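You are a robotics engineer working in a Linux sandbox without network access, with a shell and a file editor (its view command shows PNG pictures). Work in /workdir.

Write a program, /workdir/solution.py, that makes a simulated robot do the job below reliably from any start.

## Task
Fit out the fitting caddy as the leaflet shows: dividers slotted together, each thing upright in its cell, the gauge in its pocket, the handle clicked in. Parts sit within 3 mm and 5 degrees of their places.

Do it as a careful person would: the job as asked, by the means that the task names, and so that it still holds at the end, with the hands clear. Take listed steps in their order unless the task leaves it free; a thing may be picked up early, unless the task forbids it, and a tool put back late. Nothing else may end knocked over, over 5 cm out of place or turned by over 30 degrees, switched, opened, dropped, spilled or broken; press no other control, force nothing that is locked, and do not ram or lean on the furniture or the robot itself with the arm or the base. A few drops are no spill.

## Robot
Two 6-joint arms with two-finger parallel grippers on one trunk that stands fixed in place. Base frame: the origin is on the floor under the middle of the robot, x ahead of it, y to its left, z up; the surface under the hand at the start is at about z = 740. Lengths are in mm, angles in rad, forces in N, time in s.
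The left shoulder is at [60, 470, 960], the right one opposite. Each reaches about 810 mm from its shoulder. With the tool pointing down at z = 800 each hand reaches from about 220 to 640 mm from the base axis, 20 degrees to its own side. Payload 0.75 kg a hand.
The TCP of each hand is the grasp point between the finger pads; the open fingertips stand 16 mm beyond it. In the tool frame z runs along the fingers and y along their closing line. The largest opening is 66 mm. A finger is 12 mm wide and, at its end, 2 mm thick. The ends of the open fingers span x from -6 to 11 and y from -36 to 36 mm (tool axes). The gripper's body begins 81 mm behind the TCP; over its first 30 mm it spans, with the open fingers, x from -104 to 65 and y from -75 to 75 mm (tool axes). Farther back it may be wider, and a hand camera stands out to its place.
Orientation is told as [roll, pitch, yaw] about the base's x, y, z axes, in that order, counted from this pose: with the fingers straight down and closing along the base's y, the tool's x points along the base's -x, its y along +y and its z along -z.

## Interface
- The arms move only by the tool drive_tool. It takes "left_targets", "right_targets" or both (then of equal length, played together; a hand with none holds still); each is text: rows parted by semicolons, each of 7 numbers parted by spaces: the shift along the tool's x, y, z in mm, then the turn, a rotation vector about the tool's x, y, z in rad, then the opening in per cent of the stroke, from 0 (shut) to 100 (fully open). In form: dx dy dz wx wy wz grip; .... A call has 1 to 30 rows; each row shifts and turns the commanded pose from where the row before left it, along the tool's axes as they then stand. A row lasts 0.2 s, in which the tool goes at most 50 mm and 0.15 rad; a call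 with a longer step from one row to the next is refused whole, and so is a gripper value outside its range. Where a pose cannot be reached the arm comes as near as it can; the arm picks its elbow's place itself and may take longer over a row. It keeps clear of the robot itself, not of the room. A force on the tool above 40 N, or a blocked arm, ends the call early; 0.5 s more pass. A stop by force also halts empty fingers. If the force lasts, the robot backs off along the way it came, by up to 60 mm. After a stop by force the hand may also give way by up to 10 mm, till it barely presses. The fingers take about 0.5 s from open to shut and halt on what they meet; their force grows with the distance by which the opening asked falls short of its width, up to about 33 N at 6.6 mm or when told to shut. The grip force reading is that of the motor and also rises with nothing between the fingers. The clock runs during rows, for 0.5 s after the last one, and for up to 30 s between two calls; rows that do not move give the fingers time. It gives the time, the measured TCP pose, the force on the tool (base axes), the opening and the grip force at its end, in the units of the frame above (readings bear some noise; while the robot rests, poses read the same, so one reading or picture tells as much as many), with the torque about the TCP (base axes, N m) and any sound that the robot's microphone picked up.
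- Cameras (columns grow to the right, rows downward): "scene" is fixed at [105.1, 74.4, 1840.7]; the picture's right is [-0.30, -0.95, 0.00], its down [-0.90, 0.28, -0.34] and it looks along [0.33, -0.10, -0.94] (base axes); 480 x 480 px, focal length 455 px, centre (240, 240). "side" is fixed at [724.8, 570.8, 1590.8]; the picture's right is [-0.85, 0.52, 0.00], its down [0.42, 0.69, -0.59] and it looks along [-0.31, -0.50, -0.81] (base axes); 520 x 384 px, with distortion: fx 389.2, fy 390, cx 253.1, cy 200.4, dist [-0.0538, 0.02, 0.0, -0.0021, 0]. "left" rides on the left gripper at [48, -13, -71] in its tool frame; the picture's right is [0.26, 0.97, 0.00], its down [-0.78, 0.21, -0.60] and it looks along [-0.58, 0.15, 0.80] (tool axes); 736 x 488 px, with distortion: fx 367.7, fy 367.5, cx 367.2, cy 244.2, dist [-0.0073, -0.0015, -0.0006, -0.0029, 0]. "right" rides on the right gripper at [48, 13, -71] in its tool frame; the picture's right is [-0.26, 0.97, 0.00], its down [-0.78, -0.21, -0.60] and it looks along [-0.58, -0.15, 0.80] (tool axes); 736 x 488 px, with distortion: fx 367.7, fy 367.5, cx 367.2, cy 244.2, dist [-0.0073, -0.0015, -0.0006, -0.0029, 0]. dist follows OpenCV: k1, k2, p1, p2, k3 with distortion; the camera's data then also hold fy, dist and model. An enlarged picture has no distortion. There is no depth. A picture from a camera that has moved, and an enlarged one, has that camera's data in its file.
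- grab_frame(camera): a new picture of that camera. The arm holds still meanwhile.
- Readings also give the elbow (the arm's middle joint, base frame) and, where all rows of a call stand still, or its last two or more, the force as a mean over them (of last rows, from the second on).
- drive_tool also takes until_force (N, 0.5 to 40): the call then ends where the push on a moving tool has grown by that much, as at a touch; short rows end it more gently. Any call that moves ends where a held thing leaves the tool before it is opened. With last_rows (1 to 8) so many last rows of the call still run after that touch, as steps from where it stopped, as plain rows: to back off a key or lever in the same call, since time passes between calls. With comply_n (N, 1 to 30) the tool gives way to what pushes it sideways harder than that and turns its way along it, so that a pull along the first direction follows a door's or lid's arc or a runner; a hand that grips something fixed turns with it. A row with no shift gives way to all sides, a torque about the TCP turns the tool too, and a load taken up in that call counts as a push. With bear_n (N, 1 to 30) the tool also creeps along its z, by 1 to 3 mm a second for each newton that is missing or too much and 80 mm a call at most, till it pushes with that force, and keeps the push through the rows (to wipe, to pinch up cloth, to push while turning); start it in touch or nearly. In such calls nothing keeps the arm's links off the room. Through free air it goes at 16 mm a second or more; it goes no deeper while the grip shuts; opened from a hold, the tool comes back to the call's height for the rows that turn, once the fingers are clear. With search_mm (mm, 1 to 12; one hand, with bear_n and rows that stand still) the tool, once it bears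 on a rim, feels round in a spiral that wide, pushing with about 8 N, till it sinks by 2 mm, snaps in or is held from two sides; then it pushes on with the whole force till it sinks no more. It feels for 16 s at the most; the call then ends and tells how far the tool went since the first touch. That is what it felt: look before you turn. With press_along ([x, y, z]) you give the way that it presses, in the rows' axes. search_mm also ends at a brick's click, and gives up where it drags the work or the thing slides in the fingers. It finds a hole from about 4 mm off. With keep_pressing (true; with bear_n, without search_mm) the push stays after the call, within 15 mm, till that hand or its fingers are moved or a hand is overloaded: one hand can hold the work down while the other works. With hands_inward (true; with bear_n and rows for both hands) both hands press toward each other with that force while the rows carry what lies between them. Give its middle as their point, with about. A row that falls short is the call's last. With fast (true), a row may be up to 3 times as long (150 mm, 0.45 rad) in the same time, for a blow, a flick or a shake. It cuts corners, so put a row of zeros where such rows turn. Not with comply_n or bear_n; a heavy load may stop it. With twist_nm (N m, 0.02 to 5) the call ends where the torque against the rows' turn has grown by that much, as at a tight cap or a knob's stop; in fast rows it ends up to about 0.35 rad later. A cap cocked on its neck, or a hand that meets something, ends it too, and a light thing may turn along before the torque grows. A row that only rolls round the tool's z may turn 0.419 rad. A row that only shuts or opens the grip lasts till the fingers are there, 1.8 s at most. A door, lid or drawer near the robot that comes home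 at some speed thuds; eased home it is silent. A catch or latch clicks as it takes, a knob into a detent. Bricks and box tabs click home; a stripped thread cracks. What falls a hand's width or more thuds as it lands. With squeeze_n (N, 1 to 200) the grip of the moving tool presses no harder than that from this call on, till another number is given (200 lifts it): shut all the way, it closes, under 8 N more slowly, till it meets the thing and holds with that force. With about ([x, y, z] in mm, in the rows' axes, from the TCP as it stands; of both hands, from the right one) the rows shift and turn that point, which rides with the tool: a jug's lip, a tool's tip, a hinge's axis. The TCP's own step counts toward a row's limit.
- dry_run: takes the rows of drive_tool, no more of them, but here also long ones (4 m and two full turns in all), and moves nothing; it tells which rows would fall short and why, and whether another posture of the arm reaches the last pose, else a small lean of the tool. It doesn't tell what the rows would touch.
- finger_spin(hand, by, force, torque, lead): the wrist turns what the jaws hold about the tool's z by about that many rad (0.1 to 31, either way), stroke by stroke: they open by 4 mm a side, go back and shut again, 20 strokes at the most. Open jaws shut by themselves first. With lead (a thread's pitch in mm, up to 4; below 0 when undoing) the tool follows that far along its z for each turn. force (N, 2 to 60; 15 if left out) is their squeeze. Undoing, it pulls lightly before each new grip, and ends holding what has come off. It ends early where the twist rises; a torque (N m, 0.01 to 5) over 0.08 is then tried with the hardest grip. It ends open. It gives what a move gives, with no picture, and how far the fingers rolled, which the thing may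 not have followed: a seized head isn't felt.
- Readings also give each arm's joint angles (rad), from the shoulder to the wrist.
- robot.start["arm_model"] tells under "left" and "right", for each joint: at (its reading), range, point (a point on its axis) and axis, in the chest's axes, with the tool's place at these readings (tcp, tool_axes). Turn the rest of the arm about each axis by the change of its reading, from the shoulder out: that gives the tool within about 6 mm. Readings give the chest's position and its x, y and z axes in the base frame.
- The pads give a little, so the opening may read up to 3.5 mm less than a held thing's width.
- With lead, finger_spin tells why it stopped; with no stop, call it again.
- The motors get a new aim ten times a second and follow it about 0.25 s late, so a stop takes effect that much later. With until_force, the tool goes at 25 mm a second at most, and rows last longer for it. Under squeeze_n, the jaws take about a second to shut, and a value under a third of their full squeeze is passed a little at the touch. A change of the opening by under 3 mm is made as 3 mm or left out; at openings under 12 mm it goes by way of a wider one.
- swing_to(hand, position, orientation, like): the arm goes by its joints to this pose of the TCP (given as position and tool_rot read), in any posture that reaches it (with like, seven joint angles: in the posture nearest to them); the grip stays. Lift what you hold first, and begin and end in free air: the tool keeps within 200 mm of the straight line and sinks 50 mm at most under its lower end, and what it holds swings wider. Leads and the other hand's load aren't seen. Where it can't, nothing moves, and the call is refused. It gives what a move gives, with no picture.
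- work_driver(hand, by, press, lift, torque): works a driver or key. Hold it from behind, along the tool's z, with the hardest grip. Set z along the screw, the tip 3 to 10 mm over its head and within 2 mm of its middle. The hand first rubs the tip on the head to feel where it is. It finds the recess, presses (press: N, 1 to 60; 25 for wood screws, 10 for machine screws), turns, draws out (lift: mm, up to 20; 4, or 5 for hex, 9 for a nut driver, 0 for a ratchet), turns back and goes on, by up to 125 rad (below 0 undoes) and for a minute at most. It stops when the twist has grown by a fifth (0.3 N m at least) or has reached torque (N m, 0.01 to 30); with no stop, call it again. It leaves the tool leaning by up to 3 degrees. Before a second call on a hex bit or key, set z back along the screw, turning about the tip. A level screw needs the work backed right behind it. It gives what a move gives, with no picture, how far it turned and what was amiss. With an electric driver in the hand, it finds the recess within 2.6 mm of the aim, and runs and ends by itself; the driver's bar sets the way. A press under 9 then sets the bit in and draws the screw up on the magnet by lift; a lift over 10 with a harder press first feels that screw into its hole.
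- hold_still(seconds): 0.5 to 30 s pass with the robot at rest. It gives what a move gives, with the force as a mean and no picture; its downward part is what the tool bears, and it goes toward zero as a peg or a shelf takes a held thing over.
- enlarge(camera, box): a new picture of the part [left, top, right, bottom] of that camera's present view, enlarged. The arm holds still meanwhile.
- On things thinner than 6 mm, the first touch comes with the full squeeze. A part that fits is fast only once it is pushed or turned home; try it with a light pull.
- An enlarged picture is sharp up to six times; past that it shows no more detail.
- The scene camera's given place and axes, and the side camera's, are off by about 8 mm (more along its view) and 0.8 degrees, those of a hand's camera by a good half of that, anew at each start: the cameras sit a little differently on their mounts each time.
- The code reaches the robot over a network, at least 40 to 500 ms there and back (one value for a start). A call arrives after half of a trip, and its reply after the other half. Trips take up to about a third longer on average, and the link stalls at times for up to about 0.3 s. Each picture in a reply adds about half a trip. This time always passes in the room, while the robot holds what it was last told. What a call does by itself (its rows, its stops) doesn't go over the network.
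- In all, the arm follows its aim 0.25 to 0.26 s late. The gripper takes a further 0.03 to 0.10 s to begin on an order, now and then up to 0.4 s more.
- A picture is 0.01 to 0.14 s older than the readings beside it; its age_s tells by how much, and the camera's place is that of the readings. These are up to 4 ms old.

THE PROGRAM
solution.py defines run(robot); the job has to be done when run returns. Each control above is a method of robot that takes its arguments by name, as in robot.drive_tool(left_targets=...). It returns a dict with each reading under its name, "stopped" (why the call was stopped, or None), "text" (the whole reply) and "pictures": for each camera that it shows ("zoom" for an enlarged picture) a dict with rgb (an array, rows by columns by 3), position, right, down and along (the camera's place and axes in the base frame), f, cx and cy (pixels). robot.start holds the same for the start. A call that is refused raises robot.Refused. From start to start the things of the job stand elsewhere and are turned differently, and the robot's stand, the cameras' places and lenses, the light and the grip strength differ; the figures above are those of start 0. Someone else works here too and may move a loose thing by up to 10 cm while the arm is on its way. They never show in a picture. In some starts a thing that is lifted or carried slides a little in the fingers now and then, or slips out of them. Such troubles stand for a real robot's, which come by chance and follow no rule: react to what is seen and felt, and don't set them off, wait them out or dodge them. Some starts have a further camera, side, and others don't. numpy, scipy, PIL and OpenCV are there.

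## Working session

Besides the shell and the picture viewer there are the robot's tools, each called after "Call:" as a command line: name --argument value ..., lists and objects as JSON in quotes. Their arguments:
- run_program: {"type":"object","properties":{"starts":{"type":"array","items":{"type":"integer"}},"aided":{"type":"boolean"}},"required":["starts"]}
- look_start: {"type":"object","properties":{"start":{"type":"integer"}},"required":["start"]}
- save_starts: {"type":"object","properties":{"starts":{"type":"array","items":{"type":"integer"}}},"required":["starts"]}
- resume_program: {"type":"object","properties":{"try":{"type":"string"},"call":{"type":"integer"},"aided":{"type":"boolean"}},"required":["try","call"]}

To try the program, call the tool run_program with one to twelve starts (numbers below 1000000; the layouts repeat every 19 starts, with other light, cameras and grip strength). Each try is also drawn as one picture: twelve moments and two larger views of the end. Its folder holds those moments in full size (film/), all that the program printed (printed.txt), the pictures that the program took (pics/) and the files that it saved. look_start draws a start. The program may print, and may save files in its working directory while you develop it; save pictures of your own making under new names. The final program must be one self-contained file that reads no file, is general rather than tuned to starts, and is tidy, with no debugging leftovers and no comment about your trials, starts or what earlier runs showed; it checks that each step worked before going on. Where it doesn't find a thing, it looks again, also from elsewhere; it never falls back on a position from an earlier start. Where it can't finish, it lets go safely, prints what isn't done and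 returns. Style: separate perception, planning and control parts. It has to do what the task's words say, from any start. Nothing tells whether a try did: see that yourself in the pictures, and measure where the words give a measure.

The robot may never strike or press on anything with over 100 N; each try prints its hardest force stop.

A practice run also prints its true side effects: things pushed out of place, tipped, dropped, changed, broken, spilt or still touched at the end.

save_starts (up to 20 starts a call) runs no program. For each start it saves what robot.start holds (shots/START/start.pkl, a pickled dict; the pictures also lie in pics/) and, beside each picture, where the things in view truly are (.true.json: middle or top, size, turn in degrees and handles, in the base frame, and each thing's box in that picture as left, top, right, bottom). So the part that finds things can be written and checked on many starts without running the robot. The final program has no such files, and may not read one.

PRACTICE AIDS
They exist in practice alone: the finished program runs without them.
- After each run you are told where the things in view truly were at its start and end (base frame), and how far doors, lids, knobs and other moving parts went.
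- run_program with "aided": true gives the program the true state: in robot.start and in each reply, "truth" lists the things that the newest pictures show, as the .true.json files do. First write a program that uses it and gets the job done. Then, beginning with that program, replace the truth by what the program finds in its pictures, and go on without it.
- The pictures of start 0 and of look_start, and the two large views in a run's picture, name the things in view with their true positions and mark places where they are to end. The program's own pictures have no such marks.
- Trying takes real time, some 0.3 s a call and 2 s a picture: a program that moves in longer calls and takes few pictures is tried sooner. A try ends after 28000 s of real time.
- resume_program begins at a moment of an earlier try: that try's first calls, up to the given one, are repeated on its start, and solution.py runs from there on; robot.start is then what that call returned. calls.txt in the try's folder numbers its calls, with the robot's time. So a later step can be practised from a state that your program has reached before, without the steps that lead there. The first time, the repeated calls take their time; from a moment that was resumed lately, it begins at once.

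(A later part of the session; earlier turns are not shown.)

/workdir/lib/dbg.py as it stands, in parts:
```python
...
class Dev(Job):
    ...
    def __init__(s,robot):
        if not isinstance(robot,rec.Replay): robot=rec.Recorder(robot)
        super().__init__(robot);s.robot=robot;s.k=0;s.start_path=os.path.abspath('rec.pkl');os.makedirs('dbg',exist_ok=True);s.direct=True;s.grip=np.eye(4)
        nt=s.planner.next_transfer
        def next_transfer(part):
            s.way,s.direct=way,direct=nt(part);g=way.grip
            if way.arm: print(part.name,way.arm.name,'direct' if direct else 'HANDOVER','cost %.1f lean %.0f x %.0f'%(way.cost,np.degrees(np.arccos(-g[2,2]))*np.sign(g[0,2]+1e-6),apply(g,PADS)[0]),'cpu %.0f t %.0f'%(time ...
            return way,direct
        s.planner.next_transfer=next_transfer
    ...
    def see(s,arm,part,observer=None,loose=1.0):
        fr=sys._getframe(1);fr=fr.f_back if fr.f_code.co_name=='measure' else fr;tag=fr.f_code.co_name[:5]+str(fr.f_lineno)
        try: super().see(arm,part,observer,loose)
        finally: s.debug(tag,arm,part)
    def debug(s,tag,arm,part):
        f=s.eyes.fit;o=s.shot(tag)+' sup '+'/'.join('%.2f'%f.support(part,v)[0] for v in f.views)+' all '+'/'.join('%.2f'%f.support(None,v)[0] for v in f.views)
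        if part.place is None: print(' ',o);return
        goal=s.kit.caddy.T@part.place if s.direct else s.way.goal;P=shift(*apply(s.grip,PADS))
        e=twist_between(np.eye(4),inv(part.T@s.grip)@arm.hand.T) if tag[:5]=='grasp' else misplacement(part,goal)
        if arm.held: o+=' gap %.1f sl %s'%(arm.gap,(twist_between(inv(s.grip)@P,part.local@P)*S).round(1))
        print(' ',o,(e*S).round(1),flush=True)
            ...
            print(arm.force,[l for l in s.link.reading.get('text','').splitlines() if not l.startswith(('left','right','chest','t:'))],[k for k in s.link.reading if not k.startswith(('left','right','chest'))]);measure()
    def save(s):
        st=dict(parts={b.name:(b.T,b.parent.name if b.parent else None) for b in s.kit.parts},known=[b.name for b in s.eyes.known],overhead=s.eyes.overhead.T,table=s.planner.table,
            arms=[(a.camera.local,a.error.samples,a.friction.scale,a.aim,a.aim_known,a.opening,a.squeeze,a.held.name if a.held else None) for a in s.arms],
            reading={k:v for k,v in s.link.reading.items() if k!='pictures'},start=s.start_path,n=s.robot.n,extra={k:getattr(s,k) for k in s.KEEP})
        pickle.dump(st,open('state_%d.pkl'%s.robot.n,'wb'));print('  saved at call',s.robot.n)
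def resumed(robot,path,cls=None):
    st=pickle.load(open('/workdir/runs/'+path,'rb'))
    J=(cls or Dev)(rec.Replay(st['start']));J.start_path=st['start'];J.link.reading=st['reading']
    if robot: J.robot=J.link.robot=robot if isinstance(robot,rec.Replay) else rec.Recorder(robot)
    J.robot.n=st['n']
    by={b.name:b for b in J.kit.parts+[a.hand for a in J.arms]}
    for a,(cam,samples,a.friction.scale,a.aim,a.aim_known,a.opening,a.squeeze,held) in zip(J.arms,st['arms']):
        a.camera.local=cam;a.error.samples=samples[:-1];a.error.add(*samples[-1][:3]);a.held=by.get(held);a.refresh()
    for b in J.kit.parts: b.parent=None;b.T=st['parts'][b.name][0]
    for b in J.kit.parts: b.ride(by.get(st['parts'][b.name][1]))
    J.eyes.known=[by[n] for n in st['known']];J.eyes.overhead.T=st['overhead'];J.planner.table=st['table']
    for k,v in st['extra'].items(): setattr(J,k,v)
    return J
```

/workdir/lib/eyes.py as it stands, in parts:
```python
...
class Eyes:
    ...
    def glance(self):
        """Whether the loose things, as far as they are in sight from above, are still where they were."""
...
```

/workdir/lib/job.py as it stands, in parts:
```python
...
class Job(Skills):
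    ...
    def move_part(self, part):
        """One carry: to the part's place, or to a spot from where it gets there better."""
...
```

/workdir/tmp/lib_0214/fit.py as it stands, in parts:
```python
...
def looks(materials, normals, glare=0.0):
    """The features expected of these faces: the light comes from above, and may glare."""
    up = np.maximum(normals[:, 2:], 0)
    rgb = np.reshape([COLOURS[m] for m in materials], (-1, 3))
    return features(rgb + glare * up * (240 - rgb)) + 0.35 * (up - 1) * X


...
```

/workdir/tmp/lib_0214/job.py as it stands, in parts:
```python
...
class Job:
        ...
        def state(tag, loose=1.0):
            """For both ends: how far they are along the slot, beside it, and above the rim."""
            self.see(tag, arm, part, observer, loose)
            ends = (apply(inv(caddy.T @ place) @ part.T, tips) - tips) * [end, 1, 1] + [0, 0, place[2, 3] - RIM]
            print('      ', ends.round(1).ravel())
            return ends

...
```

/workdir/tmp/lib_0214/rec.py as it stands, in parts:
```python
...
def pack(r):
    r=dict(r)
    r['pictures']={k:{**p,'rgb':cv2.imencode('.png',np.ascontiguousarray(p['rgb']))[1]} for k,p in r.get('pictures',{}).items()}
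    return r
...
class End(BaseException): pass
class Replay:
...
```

View /workdir/runs/023_start0/close.png

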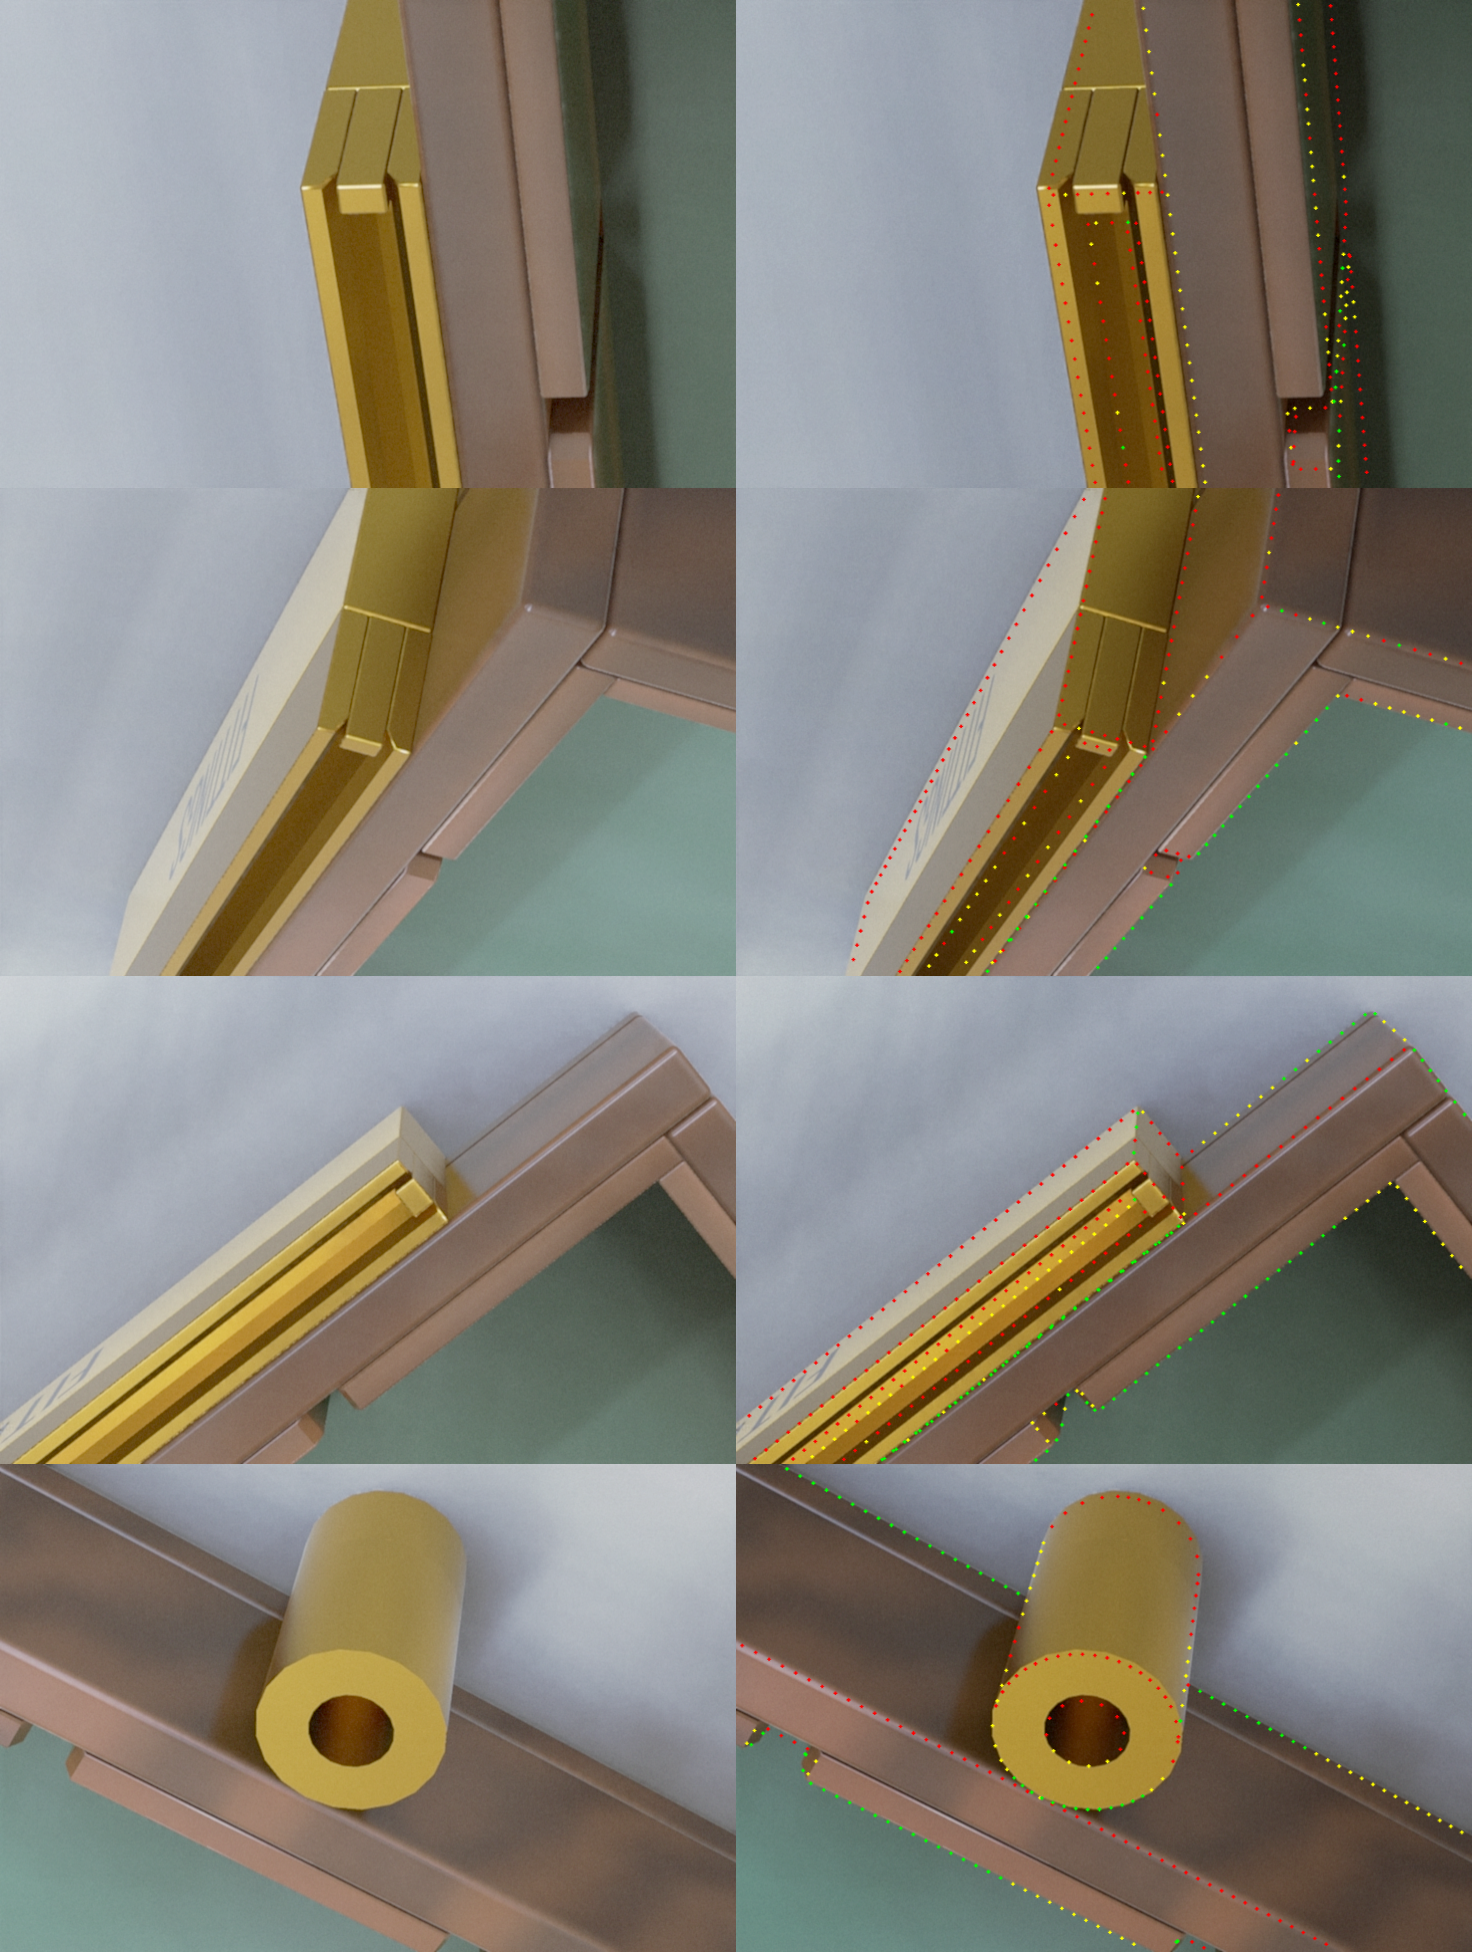

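```bash
cd /workdir
python - <<'E'
s=open('lib/dbg.py').read()
s=s.replace('''        try: super().see(arm,part,observer,loose)
        finally: s.debug(tag,arm,part)
''','''        st=s.state();s.pics=[]
        try: super().see(arm,part,observer,loose)
        finally:
            s.debug(tag,arm,part);st.update(k=s.k,tag=tag,args=(arm.name,part.name,observer and observer.name,loose),pics=rec.pack({'pictures':dict(enumerate(s.pics))}),grip=s.grip)
            if s.snap: pickle.dump(st,open('looks.pkl','ab'))
''')
s=s.replace('''    def save(s):
        st=dict(''','''    def state(s):
        return dict(''').replace("for k in s.KEEP})\n        pickle.dump(st,","for k in s.KEEP})\n    def save(s):\n        pickle.dump(s.state(),")
s=s.replace("        nt=s.planner.next_transfer\n","""        nt=s.planner.next_transfer;pic=s.link.picture;s.pics=[];s.snap=True;s.t0=time.time()
        def picture(*a):
            if time.time()-s.t0>s.LIMIT: raise rec.End('watchdog')
            s.pics=s.pics[-9:]+[pic(*a)];return s.pics[-1]
        s.link.picture=picture
""").replace("    KEEP=","    LIMIT=1800\n    KEEP=")
s=s.replace("st=pickle.load(open('/workdir/runs/'+path,'rb'))","st=pickle.load(open('/workdir/runs/'+path,'rb')) if isinstance(path,str) else path")
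s=s.replace("a.error.add(*samples[-1][:3])","a.error.add(*samples[-1][:3])")
open('lib/dbg.py','w').write(s)
E
cat > tmp/collect.py <<'E'
"""replay pieces of a run to make looks.pkl: run offset state..."""
import sys,os;sys.path[:0]=['/workdir/lib','/workdir/tmp']
from dbg import *
d,off=sys.argv[1],int(sys.argv[2]);os.chdir('/workdir/runs/'+d)
for path,name in eval(sys.argv[3]):
    n=int(path.split('_')[-1][:-4]);R=rec.Replay('rec.pkl')
    for _ in range(n-off): next(R.it)
    J=resumed(R,path);J.k=n;J.shot=lambda tag,J=J:(setattr(J,'k',J.robot.n),'#%d %s'%(J.robot.n,tag))[1]
    p=[p for p in J.kit.steps if p.name==name][0]
    try:
        J.eyes.glance();J.move_part(p)
    except (Trouble,rec.End) as e: print('END',e)
E
OMP_NUM_THREADS=1 python tmp/collect.py 022_start0 368 "[('022_start0/state_%d.pkl'%n,p) for n,p in ((414,'purple reel'),(456,'needle case'),(642,'button pot'),(671,'pincushion'),(736,'yellow pot'),(855,'pin pot'),(1109,'gauge'))]" | cut -c1-150 | grep -v "set_d\|grasp"
```

```text
purple reel right direct cost 0.4 lean 12 x 0 cpu 1 t 760
needle case right direct cost 0.2 lean 0 x 0 cpu 7 t 832
END the needle case is not where it should be
button pot right direct cost 0.6 lean 0 x 0 cpu 12 t 1357
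pincushion right direct cost 1.8 lean 12 x 0 cpu 18 t 1400
yellow pot right direct cost 1.1 lean 0 x 0 cpu 28 t 1525
pin pot right direct cost 1.0 lean 0 x 0 cpu 35 t 1857
gauge left direct cost 2.5 lean 0 x 0 cpu 41 t 2935
  #1127 slot_166 sup 0.42/0.43 all 0.45/0.41 gap 1.7 sl [-0.9  0.1  0.7  0.3 -0.3 -0.3] [ 1.1 -0.1 60.5 -0.1 -3.5  0.3]
  #1132 slot_180 sup 0.58/0.47 all 0.44/0.42 gap 1.7 sl [-1.   0.  -0.   0.4 -0.3 -0.3] [ 2.   1.  26.7  0.4 -3.6  0. ]
  #1135 slot_183 sup 0.60/0.26 all 0.42/0.41 gap 1.7 sl [-0.8  0.  -0.2  0.3  1.1 -0.3] [ 2.5  2.3 18.6  0.7 -2.9 -0. ]
  #1143 slot_180 sup 0.54/0.42 all 0.43/0.41 gap 1.7 sl [-0.9 -0.1 -0.2  0.5  2.2 -0.3] [ 3.5  0.6 25.1  0.2 -2.6  0.1]
  #1150 slot_180 sup 0.51/0.30 all 0.42/0.41 gap 1.7 sl [-0.8 -0.3  0.2  0.3  2.4 -0.1] [ 2.2 -0.1 25.4  0.2 -3.1 -0.3]
  #1153 slot_183 sup 0.43/0.22 all 0.40/0.40 gap 2.0 sl [-0.4 -0.3  0.1  0.2  3.6  0.2] [ 3.   3.8 18.3  0.7 -3.1 -0.4]
  #1161 slot_180 sup 0.55/0.26 all 0.42/0.42 gap 1.7 sl [-0.4 -0.4 -0.1  0.2  4.6  0.1] [ 0.6  0.9 24.3  0.  -2.4  0.4]
  #1167 slot_180 sup 0.51/0.46 all 0.40/0.41 gap 1.7 sl [-0.4 -0.2  1.3  0.3  5.7 -0. ] [ 1.4  0.4 21.5  0.  -2.3 -0. ]
  #1170 slot_183 sup 0.42/0.21 all 0.44/0.41 gap 1.7 sl [-0.2 -0.1  1.4  0.4  6.7  0.2] [ 3.1  4.4 17.3  0.6 -3.2 -0.5]
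  #1178 slot_180 sup 0.65/0.22 all 0.43/0.41 gap 1.7 sl [-0.2 -0.1  1.6  0.4  7.6  0.1] [ 0.6  1.5 24.   0.3 -2.3 -0. ]
  #1185 slot_180 sup 0.53/0.45 all 0.42/0.42 gap 1.7 sl [-0.3 -0.1  1.6  0.4  8.6 -0.1] [-0.3  0.6 22.1 -0.  -2.1  0.3]
  #1192 slot_180 sup 0.53/0.43 all 0.42/0.41 gap 1.7 sl [-0.6 -0.1  1.8  0.4  9.2 -0.1] [ 1.7  0.2 22.4  0.1 -3.   0.3]
  #1195 slot_183 sup 0.57/0.20 all 0.44/0.40 gap 2.0 sl [-0.5 -0.1  1.6  0.2 10.4 -0.2] [ 2.2  3.1 18.6  0.7 -2.9  0. ]
  #1202 slot_180 sup 0.54/0.39 all 0.43/0.41 gap 1.7 sl [-0.7 -0.2  1.5  0.3 11.8 -0.2] [ 0.5  0.3 23.7  0.  -1.8  0. ]
  #1205 slot_183 sup 0.51/0.26 all 0.41/0.40 gap 1.7 sl [-0.4 -0.3  1.4  1.6 13.6 -0.1] [ 1.1  3.2 17.1 -0.4 -1.9 -0.6]
  #1213 slot_180 sup 0.51/0.38 all 0.43/0.41 gap 1.7 sl [-0.6 -0.1  1.8  0.5 15.  -0.3] [ 0.6 -0.7 23.3  0.5 -2.   0.9]
  #1218 slot_180 sup 0.55/0.42 all 0.42/0.41 gap 1.7 sl [-0.9 -0.1  1.9  0.4 15.  -0.2] [ 1.8  0.5 22.5  0.1 -3.4 -0. ]
  #1221 slot_183 sup 0.62/0.24 all 0.42/0.40 gap 2.0 sl [-0.7 -0.1  1.6  0.3 16.4 -0.2] [ 2.7  2.7 18.6  0.9 -2.7  0. ]
  #1229 slot_180 sup 0.55/0.40 all 0.43/0.41 gap 1.7 sl [-0.9 -0.2  1.6  0.3 17.6 -0.2] [ 0.7  0.  24.3 -0.2 -2.2  0.3]
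  #1232 slot_183 sup 0.44/0.17 all 0.47/0.40 gap 2.0 sl [-0.5 -0.2  1.3  0.4 18.4 -0.1] [-0.1  3.8 19.   0.1 -3.3 -0.4]
  #1240 slot_180 sup 0.52/0.25 all 0.42/0.41 gap 1.7 sl [-0.5 -0.1  1.5  0.4 19.6 -0. ] [ 1.4  0.  22.7  0.3 -2.2  0.1]
  #1243 slot_183 sup 0.44/0.16 all 0.41/0.40 gap 1.7 sl [-0.8 -0.6  1.4  2.1 19.8  0.2] [ 0.8  1.9 19.3 -1.4 -3.7 -0.4]
  #1246 slot_180 sup 0.49/0.20 all 0.38/0.41 gap 1.7 sl [-0.9 -0.1  1.1  0.4 19.9  0.1] [ 1.2  2.  22.2  1.7 -3.2  0.5]
  #1253 slot_180 sup 0.51/0.47 all 0.41/0.42 gap 1.7 sl [-0.7 -0.1  1.6  0.1 21.8 -0.1] [ 0.9  2.6 24.   0.9 -1.3  0.1]
  #1259 slot_180 sup 0.53/0.42 all 0.41/0.41 gap 1.7 sl [-0.9 -0.2  1.6  0.2 22.8 -0.2] [ 1.5 -0.1 23.5  0.2 -2.3  0.3]
  #1262 slot_183 sup 0.38/0.21 all 0.51/0.41 gap 2.0 sl [-0.9 -0.2  1.5  0.5 23.3 -0.3] [ 2.   4.1 19.9 -0.1 -3.5 -0.4]
  #1270 slot_180 sup 0.49/0.38 all 0.42/0.41 gap 1.7 sl [-1.1 -0.2  1.6  0.2 25.1 -0.3] [ 1.  -0.2 23.3  0.4 -1.5 -0. ]
  #1273 slot_183 sup 0.12/0.16 all 0.31/0.40 gap 1.7 sl [-1.1 -0.2  1.6  0.2 25.1 -0.3] [ 2.4  4.4 19.3  0.8 -4.  -0. ]
END the gauge is not where it should be
```

```bash
cd /workdir; ls; wc -l lib/*.py
```

```text
dbg
lib
pics
runs
shots
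solution.py
start0
tmp
   190 lib/arm.py
    90 lib/base.py
    78 lib/dbg.py
    50 lib/dev.py
   170 lib/eyes.py
   126 lib/find.py
   283 lib/fit.py
   131 lib/geom.py
   318 lib/job.py
   127 lib/kin.py
   157 lib/parts.py
   283 lib/plan.py
    40 lib/rec.py
   154 lib/solids.py
  2197 total
```

```bash
cd /workdir; cat lib/geom.py lib/solids.py
```

```text
import collections
import functools
import itertools

import cv2
import numpy as np
from scipy.spatial import ConvexHull
from scipy.spatial.transform import Rotation

# ======================================================================================
# Geometry. Lengths are in mm, angles in rad, poses are 4 x 4 matrices.
# ======================================================================================

DEG = np.pi / 180
X, Y, Z = np.eye(3)
DOWN = np.diag([-1.0, 1.0, -1.0])       # the tool's axes at roll = pitch = yaw = 0
TABLE = 740.0
norm = np.linalg.norm


def unit(v):
    v = np.asarray(v, float)
    return v / np.maximum(norm(v, axis=-1, keepdims=True), 1e-12)


def turn(rotvec):
    return cv2.Rodrigues(np.array(rotvec, float).reshape(3, 1))[0]


def rotvec(R):
    return Rotation.from_matrix(R).as_rotvec()


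def pose(R=np.eye(3), p=(0, 0, 0)):
    T = np.eye(4)
    T[:3, :3], T[:3, 3] = R, p
    return T


def shift(x, y, z):
    return pose(p=(x, y, z))


def upright(x, y, z, yaw=0.0):
    return pose(turn(Z * yaw), (x, y, z))


def inv(T):
    return pose(T[:3, :3].T, -T[:3, :3].T @ T[:3, 3])


def apply(T, points):
    return np.asarray(points, float) @ T[:3, :3].T + T[:3, 3]


def nudged(T, twist):
    """T shifted by twist[:3] and turned about its own origin by twist[3:], in base axes."""
    return pose(turn(twist[3:]) @ T[:3, :3], T[:3, 3] + twist[:3])


def twist_between(A, B):
    """The twist for which nudged(A, twist) is B."""
    return np.r_[B[:3, 3] - A[:3, 3], rotvec(B[:3, :3] @ A[:3, :3].T)]


def between(A, B, step):
    """Poses on the straight way from A (left out) to B; a turn counts at an arm of 200 mm."""
    twist = twist_between(A, B)
    count = int(max(norm(twist[:3]), 200 * norm(twist[3:])) / step) + 1
    return [nudged(A, twist * (k + 1) / count) for k in range(count)]


def nearest_rotation(M):
    U, _, V = np.linalg.svd(M)
    return U @ V


def yaw_of(T):
    return np.arctan2(T[1, 0], T[0, 0])


def tilt_of(T):
    return np.arccos(np.clip(T[2, 2], -1, 1))


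def wrap(angle, period=2 * np.pi):
    return (angle + period / 2) % period - period / 2


def cross_matrix(v):
    return np.cross(np.eye(3), v)


def spread(mm, deg, axes=np.eye(3), lever=(0, 0, 0)):
    """Twists (columns) that span one standard deviation of a pose: shifts along `axes` and
    turns about them, through a point that lies `lever` from the pose's origin."""
    S = np.zeros((6, 6))
    S[:3, :3] = axes * mm
    S[3:, 3:] = axes * np.multiply(deg, DEG)
    S[:3, 3:] = cross_matrix(lever) @ S[3:, 3:]
    return S


class Frame:
    """A pose T that may ride on another frame."""

    def __init__(self, T=np.eye(4), parent=None):
        self.parent = parent
        self.T = T

    @property
    def T(self):
        return self.parent.T @ self.local if self.parent else self.local

    @T.setter
    def T(self, T):
        self.set_local(inv(self.parent.T) @ T if self.parent else T)

    def set_local(self, T):
        self.local = pose(nearest_rotation(T[:3, :3]), T[:3, 3])

    @property
    def p(self):
        return self.T[:3, 3]

    def ride(self, parent):
        T, self.parent = self.T, parent
        self.T = T

    def chain(self):
        return [self] + (self.parent.chain() if self.parent else [])
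from geom import *

# ======================================================================================
# Solids: what parts are made of, for casting rays and for drawing their edges.
# ======================================================================================


class Block:
    """The convex hull of some points."""

    def __init__(self, points, material, drawn=True):
        self.points, self.material = np.array(points, float), material
        self.planes = np.unique(ConvexHull(self.points).equations.round(7), axis=0)
        on = (abs(self.points @ self.planes[:, :3].T + self.planes[:, 3]) < 1e-4).astype(int)
        self.edges = self.points[np.argwhere(np.triu(on @ on.T >= 2, 1) & drawn)]
        self.centre = (self.points.min(0) + self.points.max(0)) / 2
        self.radius = norm(self.points - self.centre, axis=1).max()

    def hit(self, eye, rays):
        slope = rays @ self.planes[:, :3].T
        slope[abs(slope) < 1e-12] = 1e-12
        t = -(self.planes[:, :3] @ eye + self.planes[:, 3]) / slope
        entry = np.where(slope < 0, t, -np.inf)
        near, far = entry.max(1), np.where(slope > 0, t, np.inf).min(1)
        depth = np.where((near < far) & (far > 0), np.maximum(near, 0), np.inf)
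        return depth, self.planes[entry.argmax(1), :3]

    def segments(self, eye):
        return self.edges

    def distance(self, points):
        return (points @ self.planes[:, :3].T + self.planes[:, 3]).max(1)


class Round:
    """A cylinder or the frustum of a cone, from point a to point b."""

    def __init__(self, a, b, radius_a, radius_b, material, rims=(0, 1), drawn=True):
        self.a, self.b = np.array(a, float), np.array(b, float)
        self.radii, self.material = (radius_a, radius_b), material
        self.length, self.axis = norm(self.b - self.a), unit(self.b - self.a)
        self.taper = (radius_b - radius_a) / self.length
        self.centre, self.radius = (self.a + self.b) / 2, np.hypot(self.length / 2, max(self.radii))
        self.rims, self.drawn = rims if drawn else (), drawn

    def hit(self, eye, rays):
        eye = eye - self.a
        h0, dh = eye @ self.axis, rays @ self.axis
        dh[abs(dh) < 1e-12] = 1e-12
        p0, dp = eye - h0 * self.axis, rays - dh[:, None] * self.axis
        r0, dr = self.radii[0] + self.taper * h0, self.taper * dh
        a, b, c = (dp * dp).sum(1) - dr * dr + 1e-12, dp @ p0 - r0 * dr, p0 @ p0 - r0 * r0
        square = b * b - a * c
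        t = (-b - np.sqrt(np.maximum(square, 0))) / a
        depth = np.where((square > 0) & (t > 0) & (abs(h0 + t * dh - self.length / 2) < self.length / 2), t, np.inf)
        normal = unit(unit(p0 + t[:, None] * dp) - self.taper * self.axis)
        if not 0 <= h0 <= self.length:
            end = int(h0 > 0)
            t = (end * self.length - h0) / dh
            on_cap = (t > 0) & (norm(p0 + t[:, None] * dp, axis=1) < self.radii[end])
            depth[on_cap], normal[on_cap] = t[on_cap], self.axis * (2 * end - 1)
        return depth, normal

    def segments(self, eye):
        """Short tangents of the rims, and the two lines of the outline as seen from the eye."""
        height = (eye - self.a) @ self.axis
        aside = eye - self.a - height * self.axis
        u = unit(aside)
        v = np.cross(self.axis, u)
        found = [np.zeros((0, 2, 3))]
        for end in self.rims:
            r = self.radii[end]
            count = int(np.clip(2.5 * r, 12, 44))
            angle = (np.arange(count)[:, None] + 0.5) * 2 * np.pi / count
            middle = (self.a, self.b)[end] + r * (np.cos(angle) * u + np.sin(angle) * v)
            half = r * np.pi / count * (np.cos(angle) * v - np.sin(angle) * u)
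            found.append(np.stack([middle - half, middle + half], 1))
        cosine = (self.radii[0] + self.taper * height) / max(norm(aside), 1e-9)
        if self.drawn and abs(cosine) < 1:
            for sine in (np.sqrt(1 - cosine ** 2), -np.sqrt(1 - cosine ** 2)):
                out = cosine * u + sine * v
                found.append([[self.a + self.radii[0] * out, self.b + self.radii[1] * out]])
        return np.concatenate(found)

    def distance(self, points):
        height = (points - self.a) @ self.axis
        radial = norm(points - self.a - height[:, None] * self.axis, axis=1)
        radial -= self.radii[0] + self.taper * np.clip(height, 0, self.length)
        axial = abs(height - self.length / 2) - self.length / 2
        return np.where((radial > 0) & (axial > 0), np.hypot(radial, axial), np.maximum(radial, axial))


def box(xs, ys, zs, material, drawn=True):
    return Block(list(itertools.product(xs, ys, zs)), material, drawn)


def prism(outline, axis, span, material):
    """A convex outline drawn out along the axis with the given index."""
    return Block([np.insert(np.array(p, float), axis, s) for p in outline for s in span], material)


def lathe(profile, material, x=0.0, y=0.0):
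    """An upright solid of revolution from a list of (radius, height)."""
    return [Round((x, y, h0), (x, y, h1), r0, r1, material, rims=(0, 1) if i == 0 else (1,))
            for i, ((r0, h0), (r1, h1)) in enumerate(zip(profile, profile[1:]))]


def disc(radius, height, material, x=0.0, y=0.0):
    """A round mark on a level face."""
    return Round((x, y, height - 0.05), (x, y, height), radius, radius, material, rims=(1,))


class Body(Frame):
    """A list of solids at a pose."""

    def __init__(self, name, solids, T=np.eye(4), parent=None):
        super().__init__(T, parent)
        self.name = name
        self.set_solids(solids)

    def set_solids(self, solids):
        self.solids = solids
        self.centres = np.array([s.centre for s in solids])
        self.radii = np.array([s.radius for s in solids])
        self.centre = (self.centres.min(0) + self.centres.max(0)) / 2
        self.radius = (norm(self.centres - self.centre, axis=1) + self.radii).max()

    def distance(self, points):
        """Signed distances of points (base frame) from the body; a lower bound beyond corners."""
        local = apply(inv(self.T), points)
        return np.min([s.distance(local) for s in self.solids], axis=0)


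def cast(bodies, eye, rays):
    """For unit rays from the eye: depth, normal, material and body index of the first hit."""
    count = len(rays)
    depth, normal = np.full(count, np.inf), np.tile(Z, (count, 1))
    material, owner = np.full(count, 'table', object), np.full(count, -1)
    for index, body in enumerate(bodies):
        R, origin = body.T[:3, :3], apply(inv(body.T), eye)
        local, to_centre = rays @ R, body.centre - origin
        near = np.flatnonzero(to_centre @ to_centre - np.maximum(local @ to_centre, 0) ** 2 < body.radius ** 2)
        if not len(near):
            continue
        offsets = body.centres - origin
        passing = (offsets ** 2).sum(1) - (local[near] @ offsets.T) ** 2 < body.radii ** 2
        for k in np.flatnonzero(passing.any(0)):
            rows = near[passing[:, k]]
            t, n = body.solids[k].hit(origin, local[rows])
            closer = t < depth[rows]
            rows = rows[closer]
            depth[rows], normal[rows] = t[closer], n[closer] @ R.T
            material[rows], owner[rows] = body.solids[k].material, index
    return depth, normal, material, owner
```

```bash
cd /workdir; cat lib/parts.py
```

```text
from solids import *

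# ======================================================================================
# The kit: colours and shapes of its parts, and where the leaflet puts them.
# Each part's frame lies in the middle of its foot, with x along its length.
# ======================================================================================

COLOURS = dict(table=(140, 150, 165), robot=(45, 45, 48), finger=(48, 48, 52), walnut=(100, 76, 63),
               felt=(62, 95, 80), brass=(150, 120, 42), hole=(55, 36, 12), maple=(201, 184, 148),
               oak=(158, 122, 82), gauge=(76, 125, 198), beige=(197, 178, 147), black=(55, 54, 55),
               blue=(60, 80, 158), grey=(146, 153, 174), white=(210, 216, 212), red=(174, 60, 66),
               purple=(102, 72, 155), orange=(214, 124, 50), green=(72, 122, 88), pink=(223, 148, 186),
               yellow=(230, 201, 70), teal=(58, 143, 163), brown=(114, 90, 74), print=(150, 160, 155))

FLOOR, RIM = 6.0, 35.4                  # heights of the caddy's floor and walls
POCKET = 20.0                           # height of the pocket's floor
LONG_SLOTS, SHORT_SLOTS = (-26, 26), (-52, 0, 52)
SOCKET = 124.0                          # half the span of the handle's legs
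BAR = 99.0                              # from the ends of the legs to the bar's axis


def comb(half_length, ys, low, high, cuts):
    """Corners of the teeth that remain of a strip along x between notches with chamfered mouths."""
    neck = high - np.copysign(2.7, high - low)
    teeth = []
    for a, b in zip((None, *cuts), (*cuts, None)):
        outline = []
        for cut, side in ((a, 1), (b, -1)):
            if cut is None:
                outline += [(-side * half_length, low), (-side * half_length, high)]
            else:
                outline += [(cut + side * 2.55, low), (cut + side * 2.55, neck), (cut + side * 3.6, high)]
        teeth.append(np.array([(x, y, z) for x, z in outline for y in ys]))
    return teeth


def divider_solids(half_length, cuts, back, notch, mouth):
    return [box((-half_length, half_length), (-2, 2), (back, notch), 'maple')] + [
        Block(tooth, 'maple') for tooth in comb(half_length, (-2, 2), notch, mouth, cuts)]


def caddy_solids():
    solids = [box((-106, 106), (-80, 80), (0, FLOOR), 'felt', drawn=False)]
    for s in (-1, 1):
        solids += [box((-114, 114), (s * 80, s * 88), (0, RIM), 'walnut'),
                   box((s * 106, s * 114), (-80, 80), (0, RIM), 'walnut'),
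                   box((s * 76, s * 79), (-95, -91), (POCKET, 35), 'brass'),
                   box((-79, 79), (2 * s - 93, 5 * s - 93), (POCKET, 35), 'brass'),
                   *lathe([(9.75, 0), (9.75, 35.6)], 'brass', s * SOCKET), disc(4.1, 35.62, 'hole', s * SOCKET)]
        solids += [Block(t, 'walnut') for t in comb(106, (s * 76, s * 80), FLOOR, RIM, SHORT_SLOTS)]
        solids += [Block(t[:, [1, 0, 2]], 'walnut') for t in comb(76, (s * 102.1, s * 106), FLOOR, RIM, LONG_SLOTS)]
    return solids + [box((-79, 79), (-98, -88), (0, POCKET), 'brass')]


def handle_solids():
    solids = [Round((-40, 0, BAR), (40, 0, BAR), 10.2, 10.2, 'walnut', rims=())]
    bend = [(SOCKET - 17.5 + 17.5 * np.cos(a), BAR - 17.5 + 17.5 * np.sin(a)) for a in np.linspace(0, np.pi / 2, 4)]
    path = [(SOCKET, 0), *bend, (49.7, BAR)]
    for s in (-1, 1):
        solids += [Round((s * a[0], 0, a[1]), (s * b[0], 0, b[1]), 3.67, 3.67, 'brass', rims=() if a[1] else (0,))
                   for a, b in zip(path, path[1:])]
        solids.append(Round((s * 40, 0, BAR), (s * 49.7, 0, BAR), 10.2, 7.7, 'walnut', rims=(1,)))
    return solids


def reel_solids(colour):
    return (lathe([(17, 0), (17, 4.2)], 'beige') + lathe([(15.5, 4.2), (15.5, 50.8)], colour)
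            + lathe([(17, 50.8), (17, 55)], 'beige')
            + [disc(14.8, 55.02, colour), disc(4.6, 55.04, 'beige'), disc(3.2, 55.06, 'hole')])


def printing(radius, height):
    """The patch of a lid that bears lettering, and so has no one colour."""
    return Round((0, 0, height), (0, 0, height + 0.1), radius, radius, 'print', drawn=False)


def pot_solids(colour, lid_radius, height):
    return (lathe([(18, 0), (18, height - 9)], colour) + lathe([(lid_radius, height - 9), (lid_radius, height)], colour)
            + [disc(16.2, height + 0.02, 'white'), disc(15, height + 0.04, colour), printing(8, height)])


@functools.lru_cache(maxsize=None)
def hand_solids(gap, side):
    """In the tool's frame: the fingers' blades, their carriages, then the rail, the motor and
    the two camera mounts. `side` is 1 for the left hand and -1 for the right."""
    blade = [(-1.1, 0, 15.9), (8.8, 0, 15.9), (-1.1, 1.4, 15.9), (8.8, 1.4, 15.9),
             (-22, 5.5, -45), (20.4, 6.7, -45), (-14, 27.6, -45), (21.2, 27.6, -45)]
    carriage = [(-22, 5.5, -45), (25, 6, -45), (-14, 28, -45), (25, 28, -45), (30, 7, -54), (30, 34, -54),
                (-34, 7, -81), (34, 7, -81), (-30, 42, -81), (34, 42, -81)]
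    solids = [Block([(x, s * (y + gap / 2), z) for x, y, z in corners], material, drawn=False)
              for corners, material in ((blade, 'finger'), (carriage, 'robot')) for s in (-1, 1)]
    for solid in solids[:2]:
        solid.edges = solid.points[[[0, 1], [0, 4], [1, 5], [3, 7]]]
    housing = [((-20, 28), (-75, 75), (-103, -81)), ((-34, 38), (-36, 36), (-225, -100)),
               ((-104, -25), (-32, 32), (-138, -103)), ((30, 65), (-13 * side - 12, -13 * side + 12), (-100, -79))]
    return solids + [box(*spans, 'robot', drawn=False) for spans in housing]


class Part(Body):
    """A body with its size, the turn after which it looks the same (0: round), and its place
    in the caddy's frame."""

    def __init__(self, name, solids, size, period, place=None):
        super().__init__(name, solids)
        self.length, self.width, self.height = size
        self.period, self.place = period, place
        self.grip_height, self.grip_places, self.grip_rolls = self.height - 8, (0,), (0,)
        self.play, self.squeeze = (18, 6), 14       # how much wider the fingers come and go; their force
        self.rests = [np.eye(4)]                    # the ways it may rest on the table


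class Kit:
    """All parts; `steps` lists the loose ones in the leaflet's order."""

    def __init__(self):
        self.caddy = Part('caddy', caddy_solids(), (268, 196, RIM), 2 * np.pi)
        self.rack = Part('rack', [box((-45, 45), (-130, 130), (0, 13.6), 'oak')], (211, 260, 34), 2 * np.pi)
        bosses = [solid for s in (-1, 1) for solid in lathe([(8.9, 5), (8.9, 22)], 'oak', s * SOCKET)]
        self.stand = Part('stand', [box((-135, 135), (-25, 25), (0, 5), 'oak'), *bosses], (270, 50, 5), np.pi)
        longs = [Part(f'long divider {i + 1}', divider_solids(105.5, SHORT_SLOTS, 0, 13.7, 28), (211, 4, 28), np.pi,
                      shift(0, y, FLOOR)) for i, y in enumerate(LONG_SLOTS)]
        shorts = [Part(f'short divider {i + 1}', divider_solids(79.5, LONG_SLOTS, 28, 14.3, 0), (159, 4, 28), np.pi,
                       upright(x, 0, FLOOR, np.pi / 2)) for i, x in enumerate(SHORT_SLOTS)]
        self.gauge = Part('gauge', [box((-75, 75), (-1.5, 1.5), (0, 32), 'gauge')], (150, 3, 32), np.pi, shift(0, -93, POCKET))
        self.handle = Part('handle', handle_solids(), (255, 20, BAR + 10), np.pi, shift(0, 0, FLOOR))
        reels = [(f'{colour} reel', reel_solids(colour), 34, 55) for colour in 'black blue grey white red purple'.split()]
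        others = [
            ('needle case', lathe([(16.3, 0), (16.3, 34)], 'orange') + lathe([(17.5, 34), (17.5, 49.3), (4, 57)], 'orange'), 35, 57),
            ('button pot', pot_solids('green', 19, 48), 38, 48),
            ('pincushion', lathe([(19.3, 0), (19.3, 23)], 'walnut')
             + lathe([(19.3, 23), (17.7, 33), (14.1, 40.8), (4, 45.5)], 'pink'), 38.6, 45),
            ('yellow pot', lathe([(18.8, 0), (18.8, 39), (16.4, 44)], 'yellow'), 37.6, 44),
            ('chalk box', [box((-18.7, 18.7), (-18.7, 18.7), (0, 47.5), 'teal'), printing(13, 47.5)], 37.4, 47.5),
            ('pin pot', pot_solids('brown', 18.6, 44), 37.2, 44)]
        cells = [shift(x, y, FLOOR) for y in (52, 0, -52) for x in (-78, -26, 26, 78)]
        self.things = [Part(name, solids, (width, width, height), np.pi / 2 * (name == 'chalk box'), cell)
                       for (name, solids, width, height), cell in zip(reels + others, cells)]
        self.dividers = longs + shorts
        for part in longs:
            part.grip_places = (-15, -36, 15)
        for part in shorts:
            part.grip_places = (0, -48)
        for part in self.dividers + [self.gauge]:
            part.play, part.squeeze, part.tip, part.setback = (32, 12), 200, part.length / 2, 1.5
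        self.gauge.grip_places = (0, -25)
        self.handle.grip_height, self.handle.play, self.handle.tip, self.handle.setback = BAR, (26, 20), SOCKET, 0.0
        self.handle.squeeze = 200
        self.handle.grip_rolls = np.array([0, 15, -15, 30, -30, 42, -42, 54, -54]) * DEG
        self.things[8].grip_height = 34
        for thing in self.things:
            thing.rests.append(pose(turn(Y * np.pi / 2), (-thing.height / 2, 0, thing.width / 2)))
        self.plates = [self.gauge, shorts[0], longs[0], shorts[1], shorts[2], longs[1]]
        for slot, plate in enumerate(self.plates):
            plate.parent, plate.local = self.rack, shift(0, 42 * slot - 105, 6)
        self.handle.parent, self.handle.local = self.stand, shift(0, 0, 5)
        self.steps = self.dividers + self.things + [self.gauge, self.handle]
        self.parts = [self.caddy, self.rack, self.stand] + self.steps
```

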